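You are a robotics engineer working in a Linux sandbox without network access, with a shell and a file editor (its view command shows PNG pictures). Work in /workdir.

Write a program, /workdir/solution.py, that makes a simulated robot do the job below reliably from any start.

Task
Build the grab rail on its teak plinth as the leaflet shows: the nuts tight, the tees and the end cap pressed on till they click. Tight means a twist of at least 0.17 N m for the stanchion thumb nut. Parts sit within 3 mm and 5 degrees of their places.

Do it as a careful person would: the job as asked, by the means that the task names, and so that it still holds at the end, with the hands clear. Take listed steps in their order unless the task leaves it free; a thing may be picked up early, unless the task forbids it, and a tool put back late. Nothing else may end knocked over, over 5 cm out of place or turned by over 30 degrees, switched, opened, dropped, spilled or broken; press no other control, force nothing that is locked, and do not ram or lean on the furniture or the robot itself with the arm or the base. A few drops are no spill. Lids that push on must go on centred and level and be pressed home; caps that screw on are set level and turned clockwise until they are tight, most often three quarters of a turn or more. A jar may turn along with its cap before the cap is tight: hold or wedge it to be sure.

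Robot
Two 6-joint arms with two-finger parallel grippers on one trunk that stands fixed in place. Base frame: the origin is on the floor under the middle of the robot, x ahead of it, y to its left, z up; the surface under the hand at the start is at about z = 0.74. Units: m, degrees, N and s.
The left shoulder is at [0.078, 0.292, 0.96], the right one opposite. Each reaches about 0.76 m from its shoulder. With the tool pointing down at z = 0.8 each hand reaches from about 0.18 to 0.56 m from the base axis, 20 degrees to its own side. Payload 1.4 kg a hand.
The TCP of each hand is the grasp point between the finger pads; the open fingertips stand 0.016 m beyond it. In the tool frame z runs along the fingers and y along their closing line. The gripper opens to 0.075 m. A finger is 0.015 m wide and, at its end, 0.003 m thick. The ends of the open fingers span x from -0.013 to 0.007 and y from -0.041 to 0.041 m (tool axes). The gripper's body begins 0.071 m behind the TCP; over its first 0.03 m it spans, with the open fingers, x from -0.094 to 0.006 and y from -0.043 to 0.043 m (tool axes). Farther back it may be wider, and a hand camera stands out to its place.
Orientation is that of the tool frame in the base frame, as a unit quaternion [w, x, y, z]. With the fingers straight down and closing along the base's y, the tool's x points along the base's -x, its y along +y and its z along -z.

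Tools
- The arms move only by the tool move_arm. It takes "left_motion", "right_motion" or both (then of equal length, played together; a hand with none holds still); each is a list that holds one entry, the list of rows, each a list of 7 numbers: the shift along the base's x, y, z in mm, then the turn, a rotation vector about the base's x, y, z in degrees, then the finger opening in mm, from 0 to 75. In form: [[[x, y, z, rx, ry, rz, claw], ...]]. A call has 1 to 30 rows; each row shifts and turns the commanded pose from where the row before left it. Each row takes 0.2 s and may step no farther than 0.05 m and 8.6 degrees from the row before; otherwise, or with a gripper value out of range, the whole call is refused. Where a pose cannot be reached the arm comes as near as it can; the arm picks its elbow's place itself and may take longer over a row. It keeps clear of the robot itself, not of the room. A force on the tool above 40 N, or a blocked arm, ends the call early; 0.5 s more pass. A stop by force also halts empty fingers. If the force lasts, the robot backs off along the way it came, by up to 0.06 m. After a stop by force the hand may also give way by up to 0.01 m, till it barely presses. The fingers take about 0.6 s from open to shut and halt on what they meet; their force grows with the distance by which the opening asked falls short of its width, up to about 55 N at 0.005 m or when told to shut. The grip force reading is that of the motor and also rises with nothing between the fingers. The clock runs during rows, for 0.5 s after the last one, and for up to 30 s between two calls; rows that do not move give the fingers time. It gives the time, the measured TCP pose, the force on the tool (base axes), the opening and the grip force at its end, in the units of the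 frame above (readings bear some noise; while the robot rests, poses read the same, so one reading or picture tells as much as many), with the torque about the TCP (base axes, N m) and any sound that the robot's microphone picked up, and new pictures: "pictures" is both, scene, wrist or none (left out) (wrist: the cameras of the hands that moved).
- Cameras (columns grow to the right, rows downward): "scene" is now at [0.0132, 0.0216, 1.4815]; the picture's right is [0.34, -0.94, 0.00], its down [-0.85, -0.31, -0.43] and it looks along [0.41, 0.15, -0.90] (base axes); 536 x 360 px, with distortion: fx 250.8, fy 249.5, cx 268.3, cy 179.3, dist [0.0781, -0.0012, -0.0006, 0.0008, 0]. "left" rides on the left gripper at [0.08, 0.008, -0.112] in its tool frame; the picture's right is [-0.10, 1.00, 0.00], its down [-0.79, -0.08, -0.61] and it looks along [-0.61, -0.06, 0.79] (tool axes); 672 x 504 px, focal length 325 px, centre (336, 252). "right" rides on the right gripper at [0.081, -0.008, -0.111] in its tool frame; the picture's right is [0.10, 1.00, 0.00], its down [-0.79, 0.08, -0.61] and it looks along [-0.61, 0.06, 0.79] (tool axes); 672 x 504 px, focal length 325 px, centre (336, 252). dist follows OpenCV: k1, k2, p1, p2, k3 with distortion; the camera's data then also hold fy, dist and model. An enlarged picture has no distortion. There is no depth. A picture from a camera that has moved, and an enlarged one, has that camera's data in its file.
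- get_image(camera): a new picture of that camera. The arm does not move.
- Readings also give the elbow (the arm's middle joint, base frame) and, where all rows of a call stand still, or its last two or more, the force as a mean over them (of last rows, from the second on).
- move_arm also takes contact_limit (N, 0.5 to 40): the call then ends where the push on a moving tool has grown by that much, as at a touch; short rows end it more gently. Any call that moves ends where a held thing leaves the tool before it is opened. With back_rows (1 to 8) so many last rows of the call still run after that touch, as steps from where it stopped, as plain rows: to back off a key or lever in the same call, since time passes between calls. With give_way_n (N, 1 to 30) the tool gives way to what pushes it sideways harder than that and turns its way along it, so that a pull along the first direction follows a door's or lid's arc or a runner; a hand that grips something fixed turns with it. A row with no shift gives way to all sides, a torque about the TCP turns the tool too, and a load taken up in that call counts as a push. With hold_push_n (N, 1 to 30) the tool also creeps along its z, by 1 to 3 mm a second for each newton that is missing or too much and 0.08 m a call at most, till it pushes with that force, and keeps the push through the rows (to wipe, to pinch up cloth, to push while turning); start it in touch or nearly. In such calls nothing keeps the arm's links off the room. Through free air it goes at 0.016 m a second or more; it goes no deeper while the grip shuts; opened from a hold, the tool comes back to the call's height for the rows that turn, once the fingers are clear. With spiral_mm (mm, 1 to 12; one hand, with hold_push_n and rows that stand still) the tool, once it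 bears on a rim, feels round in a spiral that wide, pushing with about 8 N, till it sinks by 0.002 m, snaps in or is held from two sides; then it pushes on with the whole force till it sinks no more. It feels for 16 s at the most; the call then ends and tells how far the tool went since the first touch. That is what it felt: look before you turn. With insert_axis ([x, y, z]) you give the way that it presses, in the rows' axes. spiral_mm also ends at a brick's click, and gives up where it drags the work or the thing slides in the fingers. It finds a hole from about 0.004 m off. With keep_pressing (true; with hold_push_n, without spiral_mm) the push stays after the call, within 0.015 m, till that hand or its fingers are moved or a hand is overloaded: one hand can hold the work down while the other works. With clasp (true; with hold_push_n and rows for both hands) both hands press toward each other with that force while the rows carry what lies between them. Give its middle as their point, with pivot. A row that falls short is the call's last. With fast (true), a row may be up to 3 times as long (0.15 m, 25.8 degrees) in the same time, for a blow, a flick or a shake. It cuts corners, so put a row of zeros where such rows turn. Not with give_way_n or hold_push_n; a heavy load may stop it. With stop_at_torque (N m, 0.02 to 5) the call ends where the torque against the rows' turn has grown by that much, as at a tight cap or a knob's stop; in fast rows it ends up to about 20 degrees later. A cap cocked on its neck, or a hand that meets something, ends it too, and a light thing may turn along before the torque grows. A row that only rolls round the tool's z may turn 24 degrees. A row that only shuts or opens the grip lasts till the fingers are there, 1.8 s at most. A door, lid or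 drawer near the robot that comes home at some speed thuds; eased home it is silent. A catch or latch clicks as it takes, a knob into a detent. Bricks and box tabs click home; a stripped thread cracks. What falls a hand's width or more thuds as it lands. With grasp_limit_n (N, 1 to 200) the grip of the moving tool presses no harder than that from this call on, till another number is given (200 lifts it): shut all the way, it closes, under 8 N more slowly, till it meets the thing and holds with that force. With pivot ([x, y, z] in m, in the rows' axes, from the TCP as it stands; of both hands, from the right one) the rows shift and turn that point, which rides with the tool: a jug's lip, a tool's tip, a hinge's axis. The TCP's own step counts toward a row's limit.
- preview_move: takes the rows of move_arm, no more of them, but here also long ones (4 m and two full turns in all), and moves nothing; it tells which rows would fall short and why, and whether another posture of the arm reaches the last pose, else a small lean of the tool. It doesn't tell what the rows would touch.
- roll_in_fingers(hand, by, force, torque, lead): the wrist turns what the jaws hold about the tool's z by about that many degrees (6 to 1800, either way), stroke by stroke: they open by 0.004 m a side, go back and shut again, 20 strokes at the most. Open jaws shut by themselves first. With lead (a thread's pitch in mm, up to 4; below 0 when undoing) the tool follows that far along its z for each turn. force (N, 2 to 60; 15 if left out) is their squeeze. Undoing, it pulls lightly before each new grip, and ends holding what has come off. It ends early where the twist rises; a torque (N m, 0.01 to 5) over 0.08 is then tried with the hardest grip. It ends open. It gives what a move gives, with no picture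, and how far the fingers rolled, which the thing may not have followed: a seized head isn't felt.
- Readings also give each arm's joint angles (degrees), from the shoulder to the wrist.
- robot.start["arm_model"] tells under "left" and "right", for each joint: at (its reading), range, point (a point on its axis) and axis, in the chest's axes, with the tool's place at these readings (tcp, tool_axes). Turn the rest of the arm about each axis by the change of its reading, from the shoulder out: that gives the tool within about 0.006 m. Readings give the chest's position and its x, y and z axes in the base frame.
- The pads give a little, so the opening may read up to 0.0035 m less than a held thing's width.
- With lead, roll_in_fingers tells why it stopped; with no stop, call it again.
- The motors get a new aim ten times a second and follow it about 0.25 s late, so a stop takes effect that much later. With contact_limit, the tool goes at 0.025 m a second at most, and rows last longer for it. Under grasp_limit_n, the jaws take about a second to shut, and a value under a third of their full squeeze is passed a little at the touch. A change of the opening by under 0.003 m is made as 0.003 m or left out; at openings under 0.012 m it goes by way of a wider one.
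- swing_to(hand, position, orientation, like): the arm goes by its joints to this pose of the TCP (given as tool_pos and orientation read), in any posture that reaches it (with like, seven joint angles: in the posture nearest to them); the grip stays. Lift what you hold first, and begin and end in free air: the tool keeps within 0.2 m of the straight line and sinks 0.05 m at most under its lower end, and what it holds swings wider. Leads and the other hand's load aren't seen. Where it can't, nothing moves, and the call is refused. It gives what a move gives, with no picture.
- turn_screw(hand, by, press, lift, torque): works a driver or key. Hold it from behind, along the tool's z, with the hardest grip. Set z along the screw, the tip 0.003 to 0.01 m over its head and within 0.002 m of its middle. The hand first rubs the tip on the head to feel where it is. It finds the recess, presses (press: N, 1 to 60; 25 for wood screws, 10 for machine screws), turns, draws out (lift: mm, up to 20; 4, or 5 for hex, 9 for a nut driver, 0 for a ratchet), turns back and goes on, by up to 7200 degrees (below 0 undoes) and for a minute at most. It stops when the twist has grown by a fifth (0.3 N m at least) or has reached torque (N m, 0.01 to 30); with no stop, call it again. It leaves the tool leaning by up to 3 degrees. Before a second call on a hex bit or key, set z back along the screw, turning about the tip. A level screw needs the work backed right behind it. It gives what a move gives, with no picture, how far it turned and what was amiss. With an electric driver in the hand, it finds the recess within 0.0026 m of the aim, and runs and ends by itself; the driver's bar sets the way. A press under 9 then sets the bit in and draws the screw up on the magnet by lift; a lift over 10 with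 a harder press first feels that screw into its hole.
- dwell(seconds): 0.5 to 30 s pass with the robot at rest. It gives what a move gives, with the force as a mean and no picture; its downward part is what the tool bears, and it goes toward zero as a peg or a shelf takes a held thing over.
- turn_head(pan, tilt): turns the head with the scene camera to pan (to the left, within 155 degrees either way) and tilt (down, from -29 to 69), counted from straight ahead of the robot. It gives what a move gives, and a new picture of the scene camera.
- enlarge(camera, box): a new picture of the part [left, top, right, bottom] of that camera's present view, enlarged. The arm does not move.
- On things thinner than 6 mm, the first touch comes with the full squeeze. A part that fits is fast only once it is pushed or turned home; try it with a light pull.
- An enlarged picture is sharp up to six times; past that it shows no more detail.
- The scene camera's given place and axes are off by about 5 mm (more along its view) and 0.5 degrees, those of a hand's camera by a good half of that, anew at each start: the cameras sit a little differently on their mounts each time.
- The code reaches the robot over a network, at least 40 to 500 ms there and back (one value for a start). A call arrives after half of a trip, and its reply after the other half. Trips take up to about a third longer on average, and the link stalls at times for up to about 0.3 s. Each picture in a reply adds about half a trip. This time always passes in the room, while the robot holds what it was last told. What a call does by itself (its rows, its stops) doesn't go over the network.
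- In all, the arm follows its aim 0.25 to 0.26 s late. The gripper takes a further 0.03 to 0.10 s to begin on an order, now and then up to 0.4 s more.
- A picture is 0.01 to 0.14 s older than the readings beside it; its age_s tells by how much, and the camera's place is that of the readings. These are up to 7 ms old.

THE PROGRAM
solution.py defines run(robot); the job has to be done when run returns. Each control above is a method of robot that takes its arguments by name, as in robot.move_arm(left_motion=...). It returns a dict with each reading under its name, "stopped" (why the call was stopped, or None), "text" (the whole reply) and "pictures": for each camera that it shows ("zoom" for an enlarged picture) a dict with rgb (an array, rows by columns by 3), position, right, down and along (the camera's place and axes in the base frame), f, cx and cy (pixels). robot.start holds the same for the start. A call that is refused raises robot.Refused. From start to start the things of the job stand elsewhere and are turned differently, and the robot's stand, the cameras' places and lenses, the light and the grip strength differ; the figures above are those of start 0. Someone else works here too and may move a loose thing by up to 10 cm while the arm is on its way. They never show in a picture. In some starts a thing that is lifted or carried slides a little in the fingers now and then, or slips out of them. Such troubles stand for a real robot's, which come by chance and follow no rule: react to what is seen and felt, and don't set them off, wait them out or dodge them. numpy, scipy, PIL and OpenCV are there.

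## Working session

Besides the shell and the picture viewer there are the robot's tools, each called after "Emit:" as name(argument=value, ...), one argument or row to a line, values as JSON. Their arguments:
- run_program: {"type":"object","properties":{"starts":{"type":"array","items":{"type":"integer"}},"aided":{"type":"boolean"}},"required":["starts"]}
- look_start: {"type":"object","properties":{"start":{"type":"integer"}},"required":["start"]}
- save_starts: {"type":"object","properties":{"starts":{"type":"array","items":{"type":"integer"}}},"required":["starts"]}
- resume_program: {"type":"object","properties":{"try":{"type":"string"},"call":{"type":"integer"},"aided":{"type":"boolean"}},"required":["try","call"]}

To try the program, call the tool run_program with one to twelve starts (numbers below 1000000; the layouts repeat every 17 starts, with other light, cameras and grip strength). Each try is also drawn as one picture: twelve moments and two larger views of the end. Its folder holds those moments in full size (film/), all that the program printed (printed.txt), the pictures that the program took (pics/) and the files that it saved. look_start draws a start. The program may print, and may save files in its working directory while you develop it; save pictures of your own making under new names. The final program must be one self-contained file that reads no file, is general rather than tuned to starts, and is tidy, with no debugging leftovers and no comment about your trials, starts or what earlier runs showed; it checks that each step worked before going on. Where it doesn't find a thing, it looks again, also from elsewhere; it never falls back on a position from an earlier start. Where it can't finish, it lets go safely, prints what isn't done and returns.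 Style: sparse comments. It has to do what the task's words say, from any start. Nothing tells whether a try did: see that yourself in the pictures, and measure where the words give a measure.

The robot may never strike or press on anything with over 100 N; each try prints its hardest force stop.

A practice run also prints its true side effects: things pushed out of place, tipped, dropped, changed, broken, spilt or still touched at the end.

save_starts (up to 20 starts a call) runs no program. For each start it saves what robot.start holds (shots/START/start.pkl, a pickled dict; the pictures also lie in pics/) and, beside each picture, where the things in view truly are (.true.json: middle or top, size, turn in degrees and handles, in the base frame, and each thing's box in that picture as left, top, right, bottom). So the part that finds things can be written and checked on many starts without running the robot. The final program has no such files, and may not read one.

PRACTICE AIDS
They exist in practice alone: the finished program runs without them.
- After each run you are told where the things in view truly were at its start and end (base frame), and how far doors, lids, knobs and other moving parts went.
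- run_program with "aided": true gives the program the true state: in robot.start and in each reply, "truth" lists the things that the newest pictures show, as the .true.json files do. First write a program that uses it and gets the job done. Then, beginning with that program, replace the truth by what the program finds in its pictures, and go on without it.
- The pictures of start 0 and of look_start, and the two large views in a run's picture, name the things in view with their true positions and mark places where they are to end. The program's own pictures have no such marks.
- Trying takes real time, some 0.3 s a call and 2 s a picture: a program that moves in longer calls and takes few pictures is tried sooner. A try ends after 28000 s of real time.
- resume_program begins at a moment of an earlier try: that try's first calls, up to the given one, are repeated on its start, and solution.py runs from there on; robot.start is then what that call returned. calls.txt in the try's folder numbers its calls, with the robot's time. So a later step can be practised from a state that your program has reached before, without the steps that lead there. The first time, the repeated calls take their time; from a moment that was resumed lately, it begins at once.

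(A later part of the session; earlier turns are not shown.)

```bash
cd /workdir && for a in "201 420 433" "202 378 391" "204 425 433" "205 286 296"; do set -- $a; echo == $1; awk -v a=$2 -v b=$3 '{n=substr($1,2)+0; if(n>=a&&n<=b) print}' runs/063_start$1/all.txt | grep -v " fit " | cut -c1-170; done; grep -h "pick" runs/063_start*/notes.txt | grep -B1 "again" | grep -v "^--" | cut -c1-130
```

```text
== 201
[423 908s] nut seat [ 50.  -99.4  37. ]
[423 908s] CHECKPOINT 9 423
[426 918s]    ringed 0.021
[426 918s]    ways nut [np.float64(0.87), np.float64(0.49), np.float64(0.32)]
[428 920s]    ringed 0.016
[428 920s]    ways nut [np.float64(0.87), np.float64(0.48), np.float64(0.23)]
[429 925s]    run 1 [-0.7 -0.7 -1.9] [   8. -135. -248.  242.  -45.   28.]
[430 925s]    ringed 0.019
[430 925s]    ways nut [np.float64(0.9)]
[431 927s] pick nut [2.8 0.1 3.2] [0.9 0.8 0.1] [28.2 66.7 51.7 34.5 94.2  7.1]
[432 930s]    run 2 [4.  1.  1.9] [  -9.  -78. -191.   83.   -1.   -8.]
[432 930s] pick again [4.  1.  1.9] [-6.8 -2.9  1.7]
[432 930s] TROUBLE fasten Failed the fingers do not get round the nut @ fasten>set_nut>bring>fetch>pick 
== 202
[380 765s]    run 1 [-0.1 -1.9 -5.1] [  -5. -105.  106.   89.  -83.  -24.]
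[385 771s]    ways nut [0.87]
[386 774s]    run 1 [ 2.2 -1.3 -2. ] [  -8. -143. -243.  174.  -51.   30.]
[387 774s]    ways nut [0.8]
[388 777s]    run 2 [-0.2 -0.1 -1.9] [  3. -67. -93.  79. -15.  16.]
[389 778s] pick nut [ 0.3 -2.1  0.9] [-4.9 -0.2  1.4] [14.3 62.4 60.5 40.3 92.2  1.8]
[390 781s]    run 3 [3.4 1.6 1.6] [ 13. -32. -91.   8. -23.   4.]
[390 781s] pick again [3.4 1.6 1.6] [-1.8 -0.1  1.2]
[390 781s] TROUBLE fasten Failed the fingers do not get round the nut @ fasten>set_nut>bring>fetch>pick 
== 204
[429 850s] nut seat [ -49.9 -101.2   35.4]
[429 850s] CHECKPOINT 10 429
[432 861s]    ways tee [0.67, 0.2]
[432 861s] TROUBLE set_tee Failed the left arm cannot reach @ set_tee>bring>fetch>pick>run_up 
== 205
[287 547s] nut seat [-49.4 100.2  36.8]
[287 547s] CHECKPOINT 8 287
[291 561s]    ways nut [0.82]
[293 563s]    ways nut [0.83]
[294 566s]    run 1 [-0.   0.5 -1.1] [ -7. -34.  34.  17.  40. -13.]
[295 566s]    ways nut [0.0]
[295 566s] TROUBLE fasten Missing the nut is not where it was @ fasten>set_nut>bring>fetch>pick 
[242 430s] pick nut [ 0.8 -2.6  0. ] [0.7 0.7 1.4] [-6.2 50.9 83.9 45.6 84.9 71.7]
[243 432s] pick again [-0.  -0.2 -0.6] [0.8 1.4 1.9]
[621 1080s] pick tee [-3.4 -0.5  0.4] [-4.5 -3.3  6.1] [-13.6  23.4 141.2 -17.4 105.   21.5]
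[622 1083s] pick again [-3.3 -1.2  0.2] [-3.3 -2.5  4.5]
[705 1226s] pick tube [-0.2 -0.   8.3] [-2.6  1.4  8.9] [ 25.9  30.6 113.2  30.9  80.8 -66. ]
[706 1228s] pick again [-0.1  0.   8.5] [-0.3  1.2  8.2]
[777 1346s] pick grip [-4.   1.5 -0.2] [-5.7 -6.8  1.8] [ 49.3  64.9  52.8  39.6  83.  -38.2]
[778 1348s] pick again [ 0.9  1.1 -0.2] [-5.2 -5.6  0.2]
[257 522s] pick nut [ 0.5 -0.3  2.3] [-5.4  1.   0.3] [ 2.  65.5 52.6 51.8 88.3  4.3]
[258 525s] pick again [-0.1  0.6  0.3] [-6.9  0.8 -0.2]
[431 927s] pick nut [2.8 0.1 3.2] [0.9 0.8 0.1] [28.2 66.7 51.7 34.5 94.2  7.1]
[432 930s] pick again [4.  1.  1.9] [-6.8 -2.9  1.7]
[536 1173s] pick tee [-2.8 -1.  -1.4] [-4.7 -1.9  2.1] [-21.9  58.1  73.6  44.5  73.8 109.7]
[537 1175s] pick again [ 1.4 -0.3  1.4] [-0.4  0.5  0.8]
[562 1227s] pick tee [2.1 0.4 1.3] [1.3 0.  0.3] [-15.7  58.8  68.   52.5  88.5  76.1]
[563 1230s] pick again [0.9 0.2 0.9] [ 0.2 -0.1  1.4]
[689 1490s] pick grip [5.6 3.3 4.4] [-7.2 -4.2  0.7] [ 37.3  73.6  44.2  19.1  60.7 -44.7]
[690 1492s] pick again [2.7 1.2 1.6] [-6.3 -5.3  1.6]
[71 122s] pick pad [1. 0. 2.] [-1.   1.1  0.5] [48.8 60.9 61.7 50.6 93.3 36.4]
[72 124s] pick again [-0.  -0.7  0.6] [-1.6  0.6  1. ]
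[94 154s] pick stanchion [ 0.9 -1.8  1.1] [4.1 1.7 0.8] [-12.8  45.   85.3  42.1  88.9 -24.8]
[95 156s] pick again [-1.  -0.7  1.2] [-1.2  0.3  1.2]
[145 242s] pick nut [ 2.4 -1.   0.6] [-0.4  0.4  1.7] [-26.8  38.8 106.1  32.7  90.5 -28.9]
[146 244s] pick again [-0.4 -1.5 -0.7] [-2.3  0.1  1. ]
[233 427s] pick nut [-0.7 -1.9  0.4] [-8.1 -2.   0.6] [-13.7  64.4  54.9  42.5  91.5   3.9]
[234 430s] pick again [ 1.7 -0.1  0. ] [-9.7 -1.2  0.2]
[375 757s] pick nut [0.6 2.4 0.4] [-7.4 -3.4  1.1] [18.6 71.1 46.  35.6 90.2 -3.6]
[376 759s] pick again [ 1.4  1.7 -0.3] [-9.2 -3.   0. ]
[389 778s] pick nut [ 0.3 -2.1  0.9] [-4.9 -0.2  1.4] [14.3 62.4 60.5 40.3 92.2  1.8]
[390 781s] pick again [3.4 1.6 1.6] [-1.8 -0.1  1.2]
[511 1043s] pick tee [1.9 0.7 1.7] [ 1.7 -1.3  1.6] [  0.9  68.4  50.6  50.1 129.5  77.3]
[512 1046s] pick again [-2.   0.9 -0.6] [-7.1  0.1  1.5]
[580 1183s] pick tee [1.7 0.7 4.1] [-3.6  3.9 -0.1] [54.3 66.1 45.8 54.8 92.  12.1]
[581 1185s] pick again [ 0.7 -0.9  1.2] [-1.8  2.3  1.1]
[606 1226s] pick tube [ 1.9 -0.3  4.6] [ 6.4 -1.8 -0.3] [ 21.8  64.2  51.8  59.   85.5 -71.3]
[607 1228s] pick again [-0.1  0.3  3.9] [-3.5  1.7  0.6]
[697 1406s] pick tube [ 1.8 -1.1  4.2] [ 1.  -0.7  2.1] [ 22.6  63.7  52.6  58.5  85.3 -70.6]
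[698 1408s] pick again [0.5 0.6 2.6] [-0.7  0.8  1.4]
[741 1486s] pick grip [ -5.9  -2.1 -14.8] [ 0.9 -0.2  0.5] [ 32.2  90.7  16.2  32.5  59.7 -55.3]
[742 1489s] pick again [ 0.9  0.3 -0.2] [2.6 0.6 2.4]
[113 189s] pick stanchion [-0.4  2.2  0.6] [0.7 0.2 2. ] [  0.3  20.7 128.2  31.7  89.7 -21.6]
[114 192s] pick again [-0.5  1.   0.3] [-0.3 -1.   1.1]
[135 227s] pick nut [3.4 1.  4.3] [ 6.  -0.2  0.5] [  4.   65.4  52.2  52.8 103.4  50.3]
[136 230s] pick again [-1.3 -0.6  0.6] [-6.7  0.3  1.3]
[309 612s] pick nut [2.1 0.6 1.2] [-4.4  0.7  1.1] [-2.7 64.9 56.4 33.3 88.4 -3.7]
[310 614s] pick again [ 0.8 -0.6  0.2] [-6.6 -0.8  1.5]
[373 771s] pick nut [-3.5  1.9 -1.5] [-3.7 -1.5  1.7] [12.2 57.1 70.3 47.6 88.6 -9.3]
[374 773s] pick again [-1.6 -0.  -1.2] [ 2.2 -0.6  0.6]
[518 1068s] pick tee [-1.3 -1.6  0.2] [-3.1  0.6  1.6] [-0.2 44.5 90.  41.5 92.8 37.9]
[519 1070s] pick again [-1.1 -0.8 -1.9] [-3.   0.5  1.8]
[546 1117s] pick tube [2.2 1.5 0. ] [ 0.1 -0.6  0.4] [ 43.3  61.7  59.8  47.8  92.7 -57.8]
[547 1119s] pick again [ 1.   1.2 -0.5] [-4.2  4.3  1.8]
[576 1185s] pick grip [-2.3  1.7  0.3] [-5.4 -3.9  0.8] [ 35.   65.4  51.2  48.8  88.6 -49.4]
[577 1187s] pick again [ 0.  -0.2  0.6] [-3.4 -1.1  0.5]
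[294 537s] pick nut [-4.2 -1.1 -2.6] [-2.3 -0.9  1.2] [ 24.1  43.3  97.3  32.3  85.2 -14.1]
[295 539s] pick again [-0.6  0.3 -1. ] [-0.3 -1.1  1.4]
[360 696s] pick nut [-2.1 -0.7 -1.1] [-1.6 -1.4  1.4] [29.1 57.4 69.8 50.1 88.2  0.8]
[361 698s] pick again [ 0.4  0.7 -0.9] [-0.4 -1.6  1.7]
[454 900s] pick tee [ 1.  -1.2  1.8] [-1.2  1.   0.6] [-15.1  57.6  70.3  54.1  89.9  -8.3]
[455 902s] pick again [-0.2 -0.1 -0.1] [1.  0.1 0.4]
[508 990s] pick tee [-0.3  3.1 -0.3] [-4.1  4.5  0.4] [  46.9   77.5   41.2   54.4  118.3 -108.2]
[509 992s] pick again [-0.5  1.1  0.9] [-2.5  2.1  1.7]
[198 366s] pick nut [-0.1 -2.5  0.3] [-5.9  1.   1.1] [ 8.6 72.5 41.  38.5 89.  -3. ]
[199 368s] pick again [ 0.5  0.6 -0.1] [-9.1  2.1  0.9]
[387 764s] pick nut [-0.8  1.9  0.7] [-2.3 -1.2  1.4] [ 24.   66.5  52.5  58.9  86.3 -97.2]
[388 766s] pick again [-0.5  0.2 -0.6] [-6.4 -3.   1.3]
[467 952s] pick tee [0.  2.8 1.5] [-6.7 -0.9  0.6] [-5.1 64.5 55.5 48.9 96.6 34.4]
[468 954s] pick again [ 1.  -1.5  1.3] [-6.9 -1.8  1.5]
[481 979s] pick tee [-0.   1.5 -1.6] [-1.3 -1.1  2.6] [  2.9  66.4  53.   65.3 119.1 102.9]
[482 982s] pick again [ 0.9 -0.1  1.1] [ 3.2 -1.6 -1.1]
[496 1015s] pick tee [0.2 2.4 0.8] [ 2.6 -0.7  2. ] [-6.  61.7 57.  58.3 95.  72.3]
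[497 1018s] pick again [-1.  -0.3 -2.7] [1.5 0.6 1.4]
[705 1384s] pick tube [-2.2 -0.6 -0.5] [-1.4  1.6  0.5] [ 36.2  62.   57.5  56.1  85.8 -58.6]
[706 1386s] pick again [ 0.7 -0.1  1.1] [0.2 0.7 1.1]
[817 1563s] pick cap [2.2 0.2 0.1] [ 0.  -0.7  2.2] [  4.8  27.3 131.2 -11.3  89.3   2.3]
[818 1565s] pick again [-1.6 -0.3 -1.1] [-4.   0.2  2.7]
[430 745s] pick nut [-0.4  1.5  2.1] [-4.4 -1.9  0.3] [22.1 61.3 60.8 41.4 89.8 -1.4]
[431 747s] pick again [-0.5 -0.1 -0.1] [-8.5 -4.8  1.4]
[645 1181s] pick tee [1.4 1.3 2.6] [ 3.7 -0.4 -1.1] [-16.9  64.5  63.1  73.2  97.3 -12.7]
[646 1184s] pick again [ 0.6 -0.6  1.1] [ 3.7  1.5 -0.4]
[297 573s] pick nut [1.6 1.4 0.3] [-0.2 -0.4  1. ] [18.5 57.7 70.2 52.2 88.6  2.6]
[298 576s] pick again [0.2 0.9 0.1] [ 0.8 -0.5  1.7]
[468 948s] pick tee [-2.6 -0.4  0.1] [-2.7  1.   2.7] [-6.6 57.7 81.6 34.9 60.9 95.7]
[469 951s] pick again [ 0.5 -0.6 -0.2] [-3.9 -0.3  3. ]
[519 1042s] pick tee [-2.8  0.9 -0.2] [-7.  -0.7  2.3] [ -3.3  72.1  47.5  58.6  69.4 101. ]
[520 1044s] pick again [-0.5 -0.1 -0.7] [-3.8 -1.5  1.5]
[532 1068s] pick tee [-4.1 -2.4 -1.9] [-4.4 -0.3  0.5] [10.9 60.9 59.3 50.3 91.3 14.6]
[533 1071s] pick again [-0.3 -1.3 -0.7] [-5.  -0.8  1. ]
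[677 1348s] pick cap [ 0.6 -1.   2.1] [-3.  -2.9  1.8] [  32.8   68.4   51.9   55.4  103.4 -103.7]
[678 1351s] pick again [1.  0.4 0.2] [-6.3 -4.5  1.7]
[691 1376s] pick cap [1.9 1.1 3.2] [ 3.6  0.7 -0.9] [ 8.9 66.9 62.8 70.9 66.8 48.8]
[692 1378s] pick again [-0.9 -0.2 -0.4] [ 1.  -0.3 -1.4]
```

```bash
cd /workdir; ls; wc -l src/*; ls dev; ls -d 0* | tail -20
```

```text
bak
dev
mont.py
pics
runs
shots
solution.py
src
start0
worlds
    86 src/a_math.py
   128 src/b_shapes.py
   206 src/c_vision.py
   258 src/d_arm.py
   221 src/e_world.py
   269 src/f_sight.py
   234 src/f_survey.py
   304 src/g_hands.py
   247 src/h_work.py
   182 src/j_job.py
   355 src/k_rail.py
    44 src/m_run.py
  2534 total
an2.py
bl.py
build.py
cal.pkl
cal1.py
cal2.py
cal3.py
fing.py
fing2.py
fing3.py
full.py
geo1.py
geo2.py
harness.py
kin0.py
lay.py
mk.sh
mock.py
mock2.py
n.sh
nut_t.py
off.py
p1.py
p2.py
p3.py
p4.py
p5.py
p6.py
p_survey.py
p_tube.py
pic.sh
probe_base.py
pv.py
reach.py
reach2.py
rest.py
stair.py
sub.py
sv.py
sv2.py
sv3.py
t.sh
t_arm.py
t_arm2.py
t_ik.py
t_survey.py
tee_t.py
util.py
v.py
w1.py
w2.py
w3.py
win.py
win2.py
z1.py
z2.py
z3.py
zo.py
zo2.py
zs.pyls: cannot access '0*': No such file or directory
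```

```bash
cd /workdir; cat src/a_math.py src/b_shapes.py src/d_arm.py
```

```text
import contextlib
import functools
import itertools
import math

import cv2
import numpy as np
from scipy.spatial import ConvexHull
from scipy.spatial.transform import Rotation

MM = 1e-3
DEG = math.pi / 180
UNITS = np.repeat([MM, DEG], 3)
TABLE = 0.74
EX, EY, EZ = np.eye(3)


class Failed(Exception):
    """A step did not work."""


class Missing(Failed):
    """A thing is not where it was thought to be."""


class Stopped(Failed):
    """The robot ended a move early."""


# ---------------------------------------------------------------- poses

def rot(v):
    return cv2.Rodrigues(np.asarray(v, float))[0]


def rotvec(R):
    return Rotation.from_matrix(R).as_rotvec()


def pose(p=(0, 0, 0), R=None):
    T = np.eye(4)
    T[:3, 3] = p
    if R is not None:
        T[:3, :3] = R
    return T


def turn(axis, degrees):
    return pose(R=rot(np.asarray(axis) * degrees * DEG))


def shift(x=0.0, y=0.0, z=0.0):
    return pose((x, y, z))


def twist(x):
    return pose(x[:3], rot(x[3:6]))


def inv(T):
    return pose(-T[:3, :3].T @ T[:3, 3], T[:3, :3].T)


def apply(T, P):
    return np.asarray(P) @ T[:3, :3].T + T[:3, 3]


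def gap(A, B):
    """Shift and rotation vector, in base axes, that take pose A to pose B."""
    return np.r_[B[:3, 3] - A[:3, 3], rotvec(B[:3, :3] @ A[:3, :3].T)]


def moved(T, d):
    return pose(T[:3, 3] + d[:3], rot(d[3:]) @ T[:3, :3])


def heading(v):
    return math.degrees(math.atan2(v[1], v[0]))


def wrap(degrees, period=360):
    return (degrees + period / 2) % period - period / 2


def norm(v):
    return float(np.linalg.norm(v))


# ---------------------------------------------------------------- shapes (sizes in mm)

class Solid:
    """A convex body; look names the look of its outline, or is None if it only hides things."""

    def __init__(self, points, look=None):
        hull = ConvexHull(points)
        self.points, self.look = hull.points[hull.vertices], look
        self.planes = np.unique(hull.equations.round(5), axis=0)
        self.faces = hull.points[hull.simplices]

    def hides(self, eye, P, margin):
        a = self.planes[:, :3] @ eye + self.planes[:, 3] - margin
        b = (P - eye) @ self.planes[:, :3].T
        t = -a / np.where(np.abs(b) < 1e-12, 1e-12, b)
        return np.maximum(np.where(b < 0, t, 0).max(1), 0) < np.minimum(np.where(b >= 0, t, 1).min(1), 1)

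    def distance(self, P):
        return (P @ self.planes[:, :3].T + self.planes[:, 3]).max(-1)

    def skin(self, spacing):
        points = [self.points]
        for face in self.faces:
            n = math.ceil(np.linalg.norm(face - np.roll(face, 1, 0), axis=1).max() / (0.6 * spacing))
            points.append(np.array([(i, j, n - i - j) for i in range(n + 1) for j in range(n + 1 - i)]) @ face / n)
        points = np.vstack(points)
        return points[np.unique(np.round(points / spacing), axis=0, return_index=True)[1]]


class Shape:
    """Convex solids, and rims: circles that show as edges from the side their normal points to."""

    def __init__(self, solids, rims=(), spacing=6 * MM):
        self.solids, self.rims, self.spacing = list(solids), list(rims), spacing
        self.points = np.vstack([solid.points for solid in self.solids])
        self.low, self.high = self.points.min(0), self.points.max(0)
        self.middle, self.radius = (self.low + self.high) / 2, norm(self.high - self.low) / 2

    def skin(self):
        return np.vstack([solid.skin(self.spacing) for solid in self.solids])


def assembled(parts):
    return Shape([Solid(apply(T, solid.points), solid.look) for shape, T in parts for solid in shape.solids],
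                 [(apply(T, points), T[:3, :3] @ normal, look) for shape, T in parts for points, normal, look in shape.rims])


def circle(radius, z, x=0.0, y=0.0, n=32):
    a = np.arange(n) * 2 * math.pi / n
    return np.c_[x + radius * np.cos(a), y + radius * np.sin(a), np.full(n, z)] * MM


def lathe(profile, x=0.0, y=0.0, n=32):
    return np.vstack([circle(radius, z, x, y, n) for radius, z in profile])


def along_y(points):
    return points[:, [1, 2, 0]]


def box(x, y, z):
    return np.array(list(itertools.product(x, y, z))) * MM


def rounded_box(x, y, z, radius):
    ball = np.array([v for v in itertools.product((-2, -1, 0, 1, 2), repeat=3) if max(map(abs, v)) == 2], float)
    ball *= radius * MM / np.linalg.norm(ball, axis=1)[:, None]
    inner = box(*[(a + radius, b - radius) for a, b in (x, y, z)])
    return (inner[:, None] + ball).reshape(-1, 3)


def finger(side):
    """Slices of a finger: tool z, back edge, thickness."""
    slices = [(16.5, -5, 3), (0, -22, 7), (-22, -43, 13), (-38, -62, 19), (-52, -95, 24), (-68, -95, 24)]
    return Shape([Solid(np.vstack([box((back, 7), (0, side * thick), (z,)) for z, back, thick in pair]))
                  for pair in (slices[:3], slices[2:4], slices[3:])], spacing=5 * MM)


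SIDES = (1, -1)
FINGERS = [finger(side) for side in SIDES]
FINGERTIPS = box((-5, 7), (0,), (15.8,))
FINGER_EDGE = np.array([(7.2, 12.4, -25), (7.1, 7.1, -12), (6.9, 2.4, 15.3), (5.8, 0, 15.8), (-5.9, -0.3, 14.4), (-32.5, 0.6, -17)]) * MM
FINGER_LOOKS = [Shape([Solid(box((0, 5), (0, side * 2), (0, 10)))], [(FINGER_EDGE * (1, side, 1), -EZ, 'dark')]) for side in SIDES]
PALM = Shape([Solid(box((-95, 7), (-43, 43), (-90, -60))), Solid(box((-90, -68), (-16, 16), (-107, -88))),
              Solid(lathe([(30, -150), (30, -88)], -43, 0, 12))], spacing=12 * MM)
LENS = Shape([Solid(box((-12, 12), (-12, 12), (-16, 10))), Solid(box((-4, 4), (-4, 4), (-8, 0)) + np.repeat(
    [[0, 0, 0], [0.009, 0.075, 0.055]], 4, axis=0))], spacing=8 * MM)
BALL = Shape([Solid(rounded_box((-55, 55), (-55, 55), (-55, 55), 55))])

PLINTH_TOP, STUD_TOP, PAD_TOP, PLATE_TOP, POST_TOP, RAIL_HEIGHT = 23, 46, 31, 34.5, 97, 112.2
PLINTH = Shape([Solid(rounded_box((-72, 72), (-140, 140), (5, PLINTH_TOP), 3.4), 'warm')]
               + [Solid(lathe([(3.1, PLINTH_TOP), (3.1, 44.6), (1.8, STUD_TOP)], 50 * a, 100 * b, 12), 'stud')
                  for a in SIDES for b in SIDES])
PAD = Shape([Solid(box((-66, 66), (-21, 21), (0, 8)), 'dark')], [(circle(3.75, 8, 50 * a), EZ, 'any') for a in SIDES])
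STANCHION = Shape([Solid(box((-64, 64), (-19, 19), (0, 3.5)), 'any'), Solid(lathe([(11, 8.5), (11, 64), (9, 66)]), 'any'),
                   Solid(lathe([(16, 3.5), (12, 8.5)]))],
                  [(circle(3.75, 3.5, 50 * a), EZ, 'any') for a in SIDES] + [(circle(9, 66), EZ, 'any'), (circle(16, 3.5), EZ, 'any')])
# Glare or distance can wash the nut's colour out.
NUT, PALE_NUT = (Shape([Solid(lathe([(11.95, 4), (12.45, 4.5), (12.45, 13.5), (11.95, 14)]), look), Solid(lathe([(7, 0), (7, 4)]))],
                       [(circle(hole, 14), EZ, 'any'), (circle(4.1, 0), -EZ, 'any'), (circle(7.1, 0), -EZ, 'any')])
                 for look, hole in (('gold', 3.6), ('any', 3.2)))
# The flanks of tees and tube mirror the table, so that these may look thinner than they are.
TEE, THIN_TEE = (Shape([Solid(along_y(lathe([(r - 0.5, -20), (r, -19.5), (r, 19.5), (r - 0.5, 20)])), 'any'),
                        Solid(lathe([(r - 0.4, -35), (r - 0.4, -14)]), 'any')],
                       [(along_y(circle(rim, y * a)), a * EY, 'any') for rim, y in ((11.8, 18.8), (14.5, 20)) for a in SIDES]
                       + [(circle(11.5, -33.5), -EZ, 'any'), (circle(14.6, -35), -EZ, 'any')]) for r in (15, 13.4))
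DOME = [(14.5, 0), (14.5, 15.2), (12.1, 21), (5, 25.3)]
CAP = Shape([Solid(lathe(DOME), 'dark')])
GRIP = Shape([Solid(along_y(lathe([(16, -76), (16, 76)])), 'any')], [(along_y(circle(12.5, 74.5 * a)), a * EY, 'any') for a in SIDES])
TUBE_LOOKS = [Shape([Solid(along_y(lathe(part)), 'any') for part in (
    [(8.4, -260), (r - 0.8, -258.6), (r, -256.5), (r, -250)], [(r, -250), (r, -190)], [(r, -190), (r, -100)], [(r, -100), (r, 0)], DOME)],
    [(along_y(circle(14.5, 0)), -EY, 'any'), (along_y(circle(8.4, -260)), -EY, 'any')]) for r in (11, 10, 9)]
TUBE = TUBE_LOOKS[0]
TUBE_TIP = Shape([TUBE.solids[0], Solid(TUBE.solids[1].points)], TUBE.rims[1:])
TUBE_HEAD = Shape([TUBE.solids[-1], Solid(along_y(lathe([(11, -40), (11, 0)])), 'any'), Solid(along_y(lathe([(11.3, -55), (11.3, -39)])))], TUBE.rims[:1])
REST = Shape([Solid(box((-52, 52), (-100, 100), (0, 6)), 'any')]
             + [Solid(box((x - half, x + half), (55 * a - 6, 55 * a + 6), (6, top)))
                for a in SIDES for x, half, top in ((-29, 20, 26), (29, 25, 31))])
LEAFLET = Shape([Solid(np.vstack([box((-96, 96), (-210, 210), (0,)), box((0,), (-210, 210), (265,))]), 'any')])

ROBOT_PLATE = Shape([Solid(box((-70, 155.5), (-408, 408), (870, 893)), 'any')])
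ROBOT_MAST = Shape([Solid(box((-100, 20), (-45, 45), (893, 1550)))])
# The stair's handrail and its post, from the table's near left corner.
STAIR = Shape([Solid(box((-25, 35), (25, 85), (-740, 340))),
               Solid(np.vstack([box((x,), (25, 85), (285 + 0.77 * x, 375 + 0.77 * x)) for x in (-25, 800)]))])


# ---------------------------------------------------------------- arms

JOINTS = [0, 1, 3, 4, 5, 6]
UPRIGHT = np.array([0, 0, 90, 90, 90, 0]) * DEG
SMALL = 40 * MM
STIFFNESS = np.array([80, 80, 80, 20, 15, 15])
DEAD_BAND = np.array([0.24, 0.6, 0.42, 0.37, 0.44, 0.34]) * DEG
# Calibration of an arm: joint offsets, joint play, sag under load, camera mount, arm base.
CALIBRATION = np.r_[[0] * 6, np.array([0.2, 0.1, 0.1, 0.1, 0.12, 0.14]) * DEG, np.array([0.03, 0.03, 0.4]) * DEG, [0] * 12]
CALIBRATION_SPREAD = np.r_[[2 * DEG] * 6, [0.08 * DEG] * 6, np.array([0.06, 0.06, 0.3]) * DEG,
                           2 * MM, 2 * MM, 3.5 * MM, [0.3 * DEG] * 3, [1.5 * MM] * 3, [0.2 * DEG] * 3]


def from_quaternion(w, x, y, z):
    return Rotation.from_quat([x, y, z, w]).as_matrix()


class Arm:
    """Kinematics of one arm. Joint angles are those that the motors read; poses are true ones."""

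    def __init__(self, name, start):
        model, chest = start['arm_model'][name], np.array(start['chest position'])
        self.name = name
        self.limits = np.radians(model['range'])[JOINTS].T
        self.set_zero(np.radians(model['at'])[JOINTS], np.array(model['axis'])[JOINTS], np.array(model['point'])[JOINTS] + chest,
                      pose(model['tcp'] + chest, Rotation.from_matrix(np.array(model['tool_axes']).T).as_matrix()))
        self.lens = View(start['pictures'][name])
        self.mount = inv(self.home) @ self.lens.pose
        self.q = self.zero
        home, axes, points = self.chain(UPRIGHT)
        self.set_zero(UPRIGHT, axes, points, home)
        self.calibration = CALIBRATION.copy()
        self.hold()
        self.motion, self.sides, self.lag, self.run_ups = np.zeros(6), np.ones(6), np.zeros(6), 0
        self.claw, self.width = 75.0, start[name + '_width'] / MM
        self.force, self.torque = np.zeros(3), np.zeros(3)
        self.load, self.busy, self.way_out = None, False, EZ
        self.weight, self.weight_at, self.drift = 0.0, np.zeros(3), np.zeros(6)

    def hold(self):
        """Takes the present pose for the commanded one, which is about right after a stop."""
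        self.aim, self.command, self.in_step = self.q.copy(), self.chain(self.q)[0], False

    def set_zero(self, zero, axes, points, home):
        self.zero, self.axes, self.points, self.home = zero, axes / np.linalg.norm(axes, axis=1)[:, None], points, home
        self.screws = np.zeros((6, 4, 4))
        for screw, axis, point in zip(self.screws, self.axes, points):
            screw[:3, :3], screw[:3, 3] = np.cross(np.eye(3), axis), np.cross(point, axis)
        self.wrist = np.r_[points[5, :2], points[4, 2]]

    def chain(self, q):
        """Tool pose, joint axes and joint points of an ideal arm."""
        angle = (q - self.zero)[..., None, None]
        steps = np.eye(4) + np.sin(angle) * self.screws + (1 - np.cos(angle)) * (self.screws @ self.screws)
        for i in range(1, 6):
            steps[..., i, :, :] = steps[..., i - 1, :, :] @ steps[..., i, :, :]
        axes = (steps[..., :3, :3] @ self.axes[..., None])[..., 0]
        points = (steps[..., :3, :3] @ self.points[..., None])[..., 0] + steps[..., :3, 3]
        return steps[..., 5, :, :] @ self.home, axes, points

    def jacobian(self, q, point):
        _, axes, points = self.chain(q)
        return np.vstack([np.cross(axes, point - points).T, axes.T])

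    def bend(self, q, motion, calibration):
        """True minus read joint angles."""
        T, axes, points = self.chain(q + calibration[:6])
        masses = [(1.3, (points[..., 1, :] + points[..., 2, :]) / 2), (1.0, (points[..., 2, :] + points[..., 3, :]) / 2),
                  (0.45, points[..., 4, :]), (0.4, points[..., 5, :]), (0.6, points[..., 5, :] + 0.04 * T[..., :3, 2])]
        torque = np.zeros(q.shape)
        for last, (mass, centre) in enumerate(masses, 2):
            arm = centre[..., None, :] - points
            torque[..., :last] += 9.8 * mass * (axes[..., 1] * arm[..., 0] - axes[..., 0] * arm[..., 1])[..., :last]
        sag = np.r_[0, calibration[12:15], calibration[14], 0]
        return calibration[:6] + calibration[6:12] * np.clip(torque / 0.12 - motion, -1, 1) + sag * torque

    def true_chain(self, q, motion=0.0, calibration=None):
        calibration = self.calibration if calibration is None else calibration
        T, _, points = self.chain(q + self.bend(q, motion, calibration))
        base = shift(*self.points[0]) @ twist(calibration[21:]) @ shift(*-self.points[0])
        return base @ T, apply(base, points)

    def tool(self):
        return self.true_chain(self.q, self.motion)[0]

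    def camera_mount(self, calibration=None):
        return self.mount @ twist((self.calibration if calibration is None else calibration)[15:21])

    def camera(self, calibration=None):
        return self.true_chain(self.q, self.motion, calibration)[0] @ self.camera_mount(calibration)

    def solve(self, T, motion=0.0):
        """Joint angles for tool poses; NaN where the arm is too short."""
        T = shift(*self.points[0]) @ inv(twist(self.calibration[21:])) @ shift(*-self.points[0]) @ T @ inv(self.home)
        wrist = T[..., :3, :3] @ self.wrist + T[..., :3, 3] - self.points[0]
        azimuth = np.arctan2(wrist[..., 1], wrist[..., 0])
        rows = (T[..., 0, :3] + 1j * T[..., 1, :3]) * np.exp(-1j * azimuth)[..., None]
        R = np.stack([rows.real, rows.imag, T[..., 2, :3]], -2)
        pitch, lean = np.arctan2(R[..., 0, 2], R[..., 2, 2]), -np.arcsin(np.clip(R[..., 1, 2], -1, 1))
        roll = np.arctan2(R[..., 1, 0], R[..., 1, 1])
        # In the arm's plane, points are complex numbers: height + i * reach.
        shoulder, elbow, knuckle, end = ((p - self.points[0]) @ (1j, 0, 1) for p in (*self.points[1:4], self.wrist))
        span = wrist[..., 2] + 1j * np.hypot(wrist[..., 0], wrist[..., 1]) - (end - knuckle) * np.exp(1j * pitch) - shoulder
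        upper, fore = elbow - shoulder, knuckle - elbow
        cosine = (abs(span) ** 2 - abs(upper) ** 2 - abs(fore) ** 2) / (2 * abs(upper) * abs(fore))
        fold = np.arccos(np.where(abs(cosine) < 1, cosine, np.nan)) - np.angle(fore / upper)
        lift = np.angle(span * np.conj(upper + fore * np.exp(1j * fold)))
        q = UPRIGHT + np.stack([azimuth * self.axes[0, 2], lift, fold, wrap(pitch - lift - fold, 2 * math.pi),
                                lean * self.axes[4, 0], roll * self.axes[5, 2]], -1)
        return q - self.bend(q - self.calibration[:6], motion, self.calibration)

    def room(self, q, stretched=17):
        """Degrees left to the nearest joint limit or to a stretched elbow."""
        low = np.r_[self.limits[0, :2], stretched * DEG, self.limits[0, 3:]]
        return np.nan_to_num(np.minimum(q - low, self.limits[1] - q).min(-1) / DEG, nan=-99)

    def read(self, reply):
        q = np.radians(reply[self.name + '_joint angles'])[JOINTS]
        T = self.chain(q)[0]
        weight = np.repeat([1 / (0.1 * MM), 1 / (0.04 * DEG)], 3)
        J = self.jacobian(q, T[:3, 3]) * weight[:, None]
        error = gap(T, pose(reply[self.name + '_tool_pos'], from_quaternion(*reply[self.name + '_orientation']))) * weight
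        self.follow(q + np.linalg.solve(J.T @ J + np.eye(6) / (0.03 * DEG) ** 2, J.T @ error))
        self.width = reply[self.name + '_width'] / MM
        self.force, self.torque = np.array(reply[self.name + '_ft_force']), np.array(reply[self.name + '_ft_torque'])

    def follow(self, q):
        """Keeps track of the side of its play on which each joint lies."""
        self.motion = np.clip(self.motion + (q - self.q) / np.maximum(self.calibration[6:12], 0.05 * DEG), -1, 1)
        self.q = q

    def middle(self):
        """The angles that give the present pose with each joint in the middle of its play."""
        return self.q + self.bend(self.q, self.motion, self.calibration) - self.bend(self.q, 0.0, self.calibration)

    def lead(self, path):
        """Aims that make the joints follow a path, in spite of friction and play."""
        side, last, sides = np.zeros(6), self.middle(), []
        for q in path:
            side = np.where(np.abs(q - last) > 0.04 * DEG, np.sign(q - last), side)
            last = np.where(np.abs(q - last) > 0.04 * DEG, q, last)
            sides.append(side)
        sides = np.array(sides)
        return np.where(sides == 0, self.q + np.clip(self.aim - self.q, -DEAD_BAND, DEAD_BAND), self.aims(path, sides))

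    def aims(self, q, sides):
        aims = q + self.bend(q, 0.0, self.calibration) - self.bend(q, sides, self.calibration) + sides * DEAD_BAND
        if self.load:
            T, axes, points = self.chain(q)
            lever = (T @ np.r_[self.weight_at, 1])[..., None, :3] - points
            aims += self.weight * np.cross(axes, lever)[..., 2] / STIFFNESS
        return aims

    def steps(self, waypoints, length, angle):
        """Joint waypoints cut into steps of at most this many mm and degrees."""
        path = []
        for a, b in zip(waypoints[:-1], waypoints[1:]):
            T = self.chain(np.linspace(a, b, 9))[0]
            moves = np.array([gap(A, B) for A, B in zip(T[:-1], T[1:])])
            count = max(8 * np.linalg.norm(moves[:, :3], axis=1).max() / (length * MM),
                        8 * np.linalg.norm(moves[:, 3:], axis=1).max() / (angle * DEG), np.abs(b - a).max() / (1.6 * angle * DEG))
            path += list(np.linspace(a, b, math.ceil(count + 1e-6) + 1)[1:])


class Body:
    """The calls to the robot, with both arms' readings and commanded poses kept up to date."""

    def __init__(self, robot):
        self.robot = robot
        self.arms = self.left, self.right = Arm('left', robot.start), Arm('right', robot.start)
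        self.heard = ''
        self.heed(robot.start)

    def heed(self, reply):
        for arm in self.arms:
            arm.read(reply)
        self.heard += ' '.join(line for line in reply['text'].splitlines() if line.startswith(('sound', 'heard')))
        return reply

    def rows(self, arm, aims):
        """Rows in whole tenths of a mm, as the robot takes them, and the commanded pose that they end at."""
        command, rows = arm.command, []
        for T, opening in zip(arm.chain(aims[:, :6])[0], aims[:, 6]):
            step = gap(command, T) / UNITS
            rows.append([*step[:3].round(1), *step[3:].round(2), opening])
            command = moved(command, rows[-1][:6] * UNITS)
        return np.array(rows), command

    def fit_rows(self, aims, stride):
        """Gives the arms' rows an opening, makes them equal in number, and splits those that are too long."""
        count = max(map(len, aims.values()))
        aims = {arm: np.vstack([rows] + [rows[-1]] * (count - len(rows))) for arm, rows in aims.items()}
        aims = {arm: rows if rows.shape[1] > 6 else np.c_[rows, [arm.claw] * count] for arm, rows in aims.items()}
        rows = np.array([self.rows(arm, rows)[0] for arm, rows in aims.items()]) / stride
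        size = np.maximum(np.linalg.norm(rows[..., :3], axis=-1) / 48, np.linalg.norm(rows[..., 3:6], axis=-1) / 8.3).max(0)
        at = np.concatenate([k + np.linspace(0, 1, int(n) + 2)[1:] for k, n in enumerate(size)])
        return {arm: np.array([np.interp(at, np.arange(count + 1), column) for column in np.vstack([[*arm.aim, rows[0, 6]], rows]).T]).T
                for arm, rows in aims.items()}, len(at)

    def play(self, aims, **options):
        """Sends each arm's rows of aims (six angles, perhaps an opening); raises Stopped if the robot ends the call early."""
        aims, count = self.fit_rows(aims, 3 if options.get('fast') else 1)
        for first in range(0, count, 30):
            part = {arm: rows[first:first + 30] for arm, rows in aims.items()}
            sent = {arm: self.rows(arm, rows) for arm, rows in part.items()}
            reply = self.robot.move_arm(**{arm.name + '_motion': [rows.tolist()] for arm, (rows, _) in sent.items()}, **options)
            for arm, rows in part.items():
                arm.claw = rows[-1, 6]
                if not reply['stopped']:
                    for aim in rows[:-1, :6] if np.abs(rows[:, :6] - arm.q).max() > 3 * DEG else []:
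                        arm.follow(aim)
                    arm.aim, arm.command = rows[-1, :6], sent[arm][1]
            self.heed(reply)
            if reply['stopped']:
                for arm in part:
                    arm.hold()
                raise Stopped(reply['stopped'])
            for arm in part:
                # A row that falls short changes the commanded pose.
                if f'{arm.name} hand out of reach' in reply['text']:
                    self.regain_step(arm)

    def regain_step(self, arm):
        """Makes the commanded pose known again."""
        arm.hold()
        x, y, z, w = Rotation.from_matrix(arm.command[:3, :3]).as_quat()
        with contextlib.suppress(self.robot.Refused):
            self.heed(self.robot.swing_to(hand=arm.name, position=arm.command[:3, 3].tolist(), orientation=[w, x, y, z]))
            arm.in_step = True

    def follow(self, arm, waypoints, length=42, angle=7, rest=0):
        path = arm.steps([arm.middle(), *waypoints], length, angle)
        aims = arm.lead(path)
        self.play({arm: np.vstack([aims] + [aims[-1]] * rest)})

    def look_at(self, arm, thing, margin=14 * MM):
        """A picture of a thing by a hand's camera; of a small thing, an enlarged one."""
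        middle = apply(arm.tool() @ thing.grip if thing is arm.load else thing.pose, thing.shape.middle)
        return self.look(arm, middle, 0.85 * thing.shape.radius + margin) if thing.shape.radius < SMALL else self.look(arm)

    def look(self, arm, point=None, radius=0.0):
        """A picture of a hand's camera, or an enlarged one of all within a radius of a point."""
        if point is None:
            view = View(self.robot.get_image(camera=arm.name)['pictures'][arm.name])
        else:
            size, point = arm.lens.size, apply(inv(arm.camera()), point)
            half = size * np.clip(arm.lens.f * radius / point[2] / size[1], 1 / 8, 1 / 2)
            centre = np.clip(arm.lens.project(point), half, size - half)
            view = View(self.robot.enlarge(camera=arm.name, box=[*map(int, centre - half), *map(int, centre + half)])['pictures']['zoom'])
        T = view.pose @ inv(arm.mount)
        now = arm.chain(arm.q)[0]
        J = arm.jacobian(arm.q, now[:3, 3])
        arm.follow(arm.q + np.linalg.solve(J.T @ J + 1e-4 * np.eye(6), J.T @ gap(now, T)))
        view.pose = arm.camera()
        return view
```

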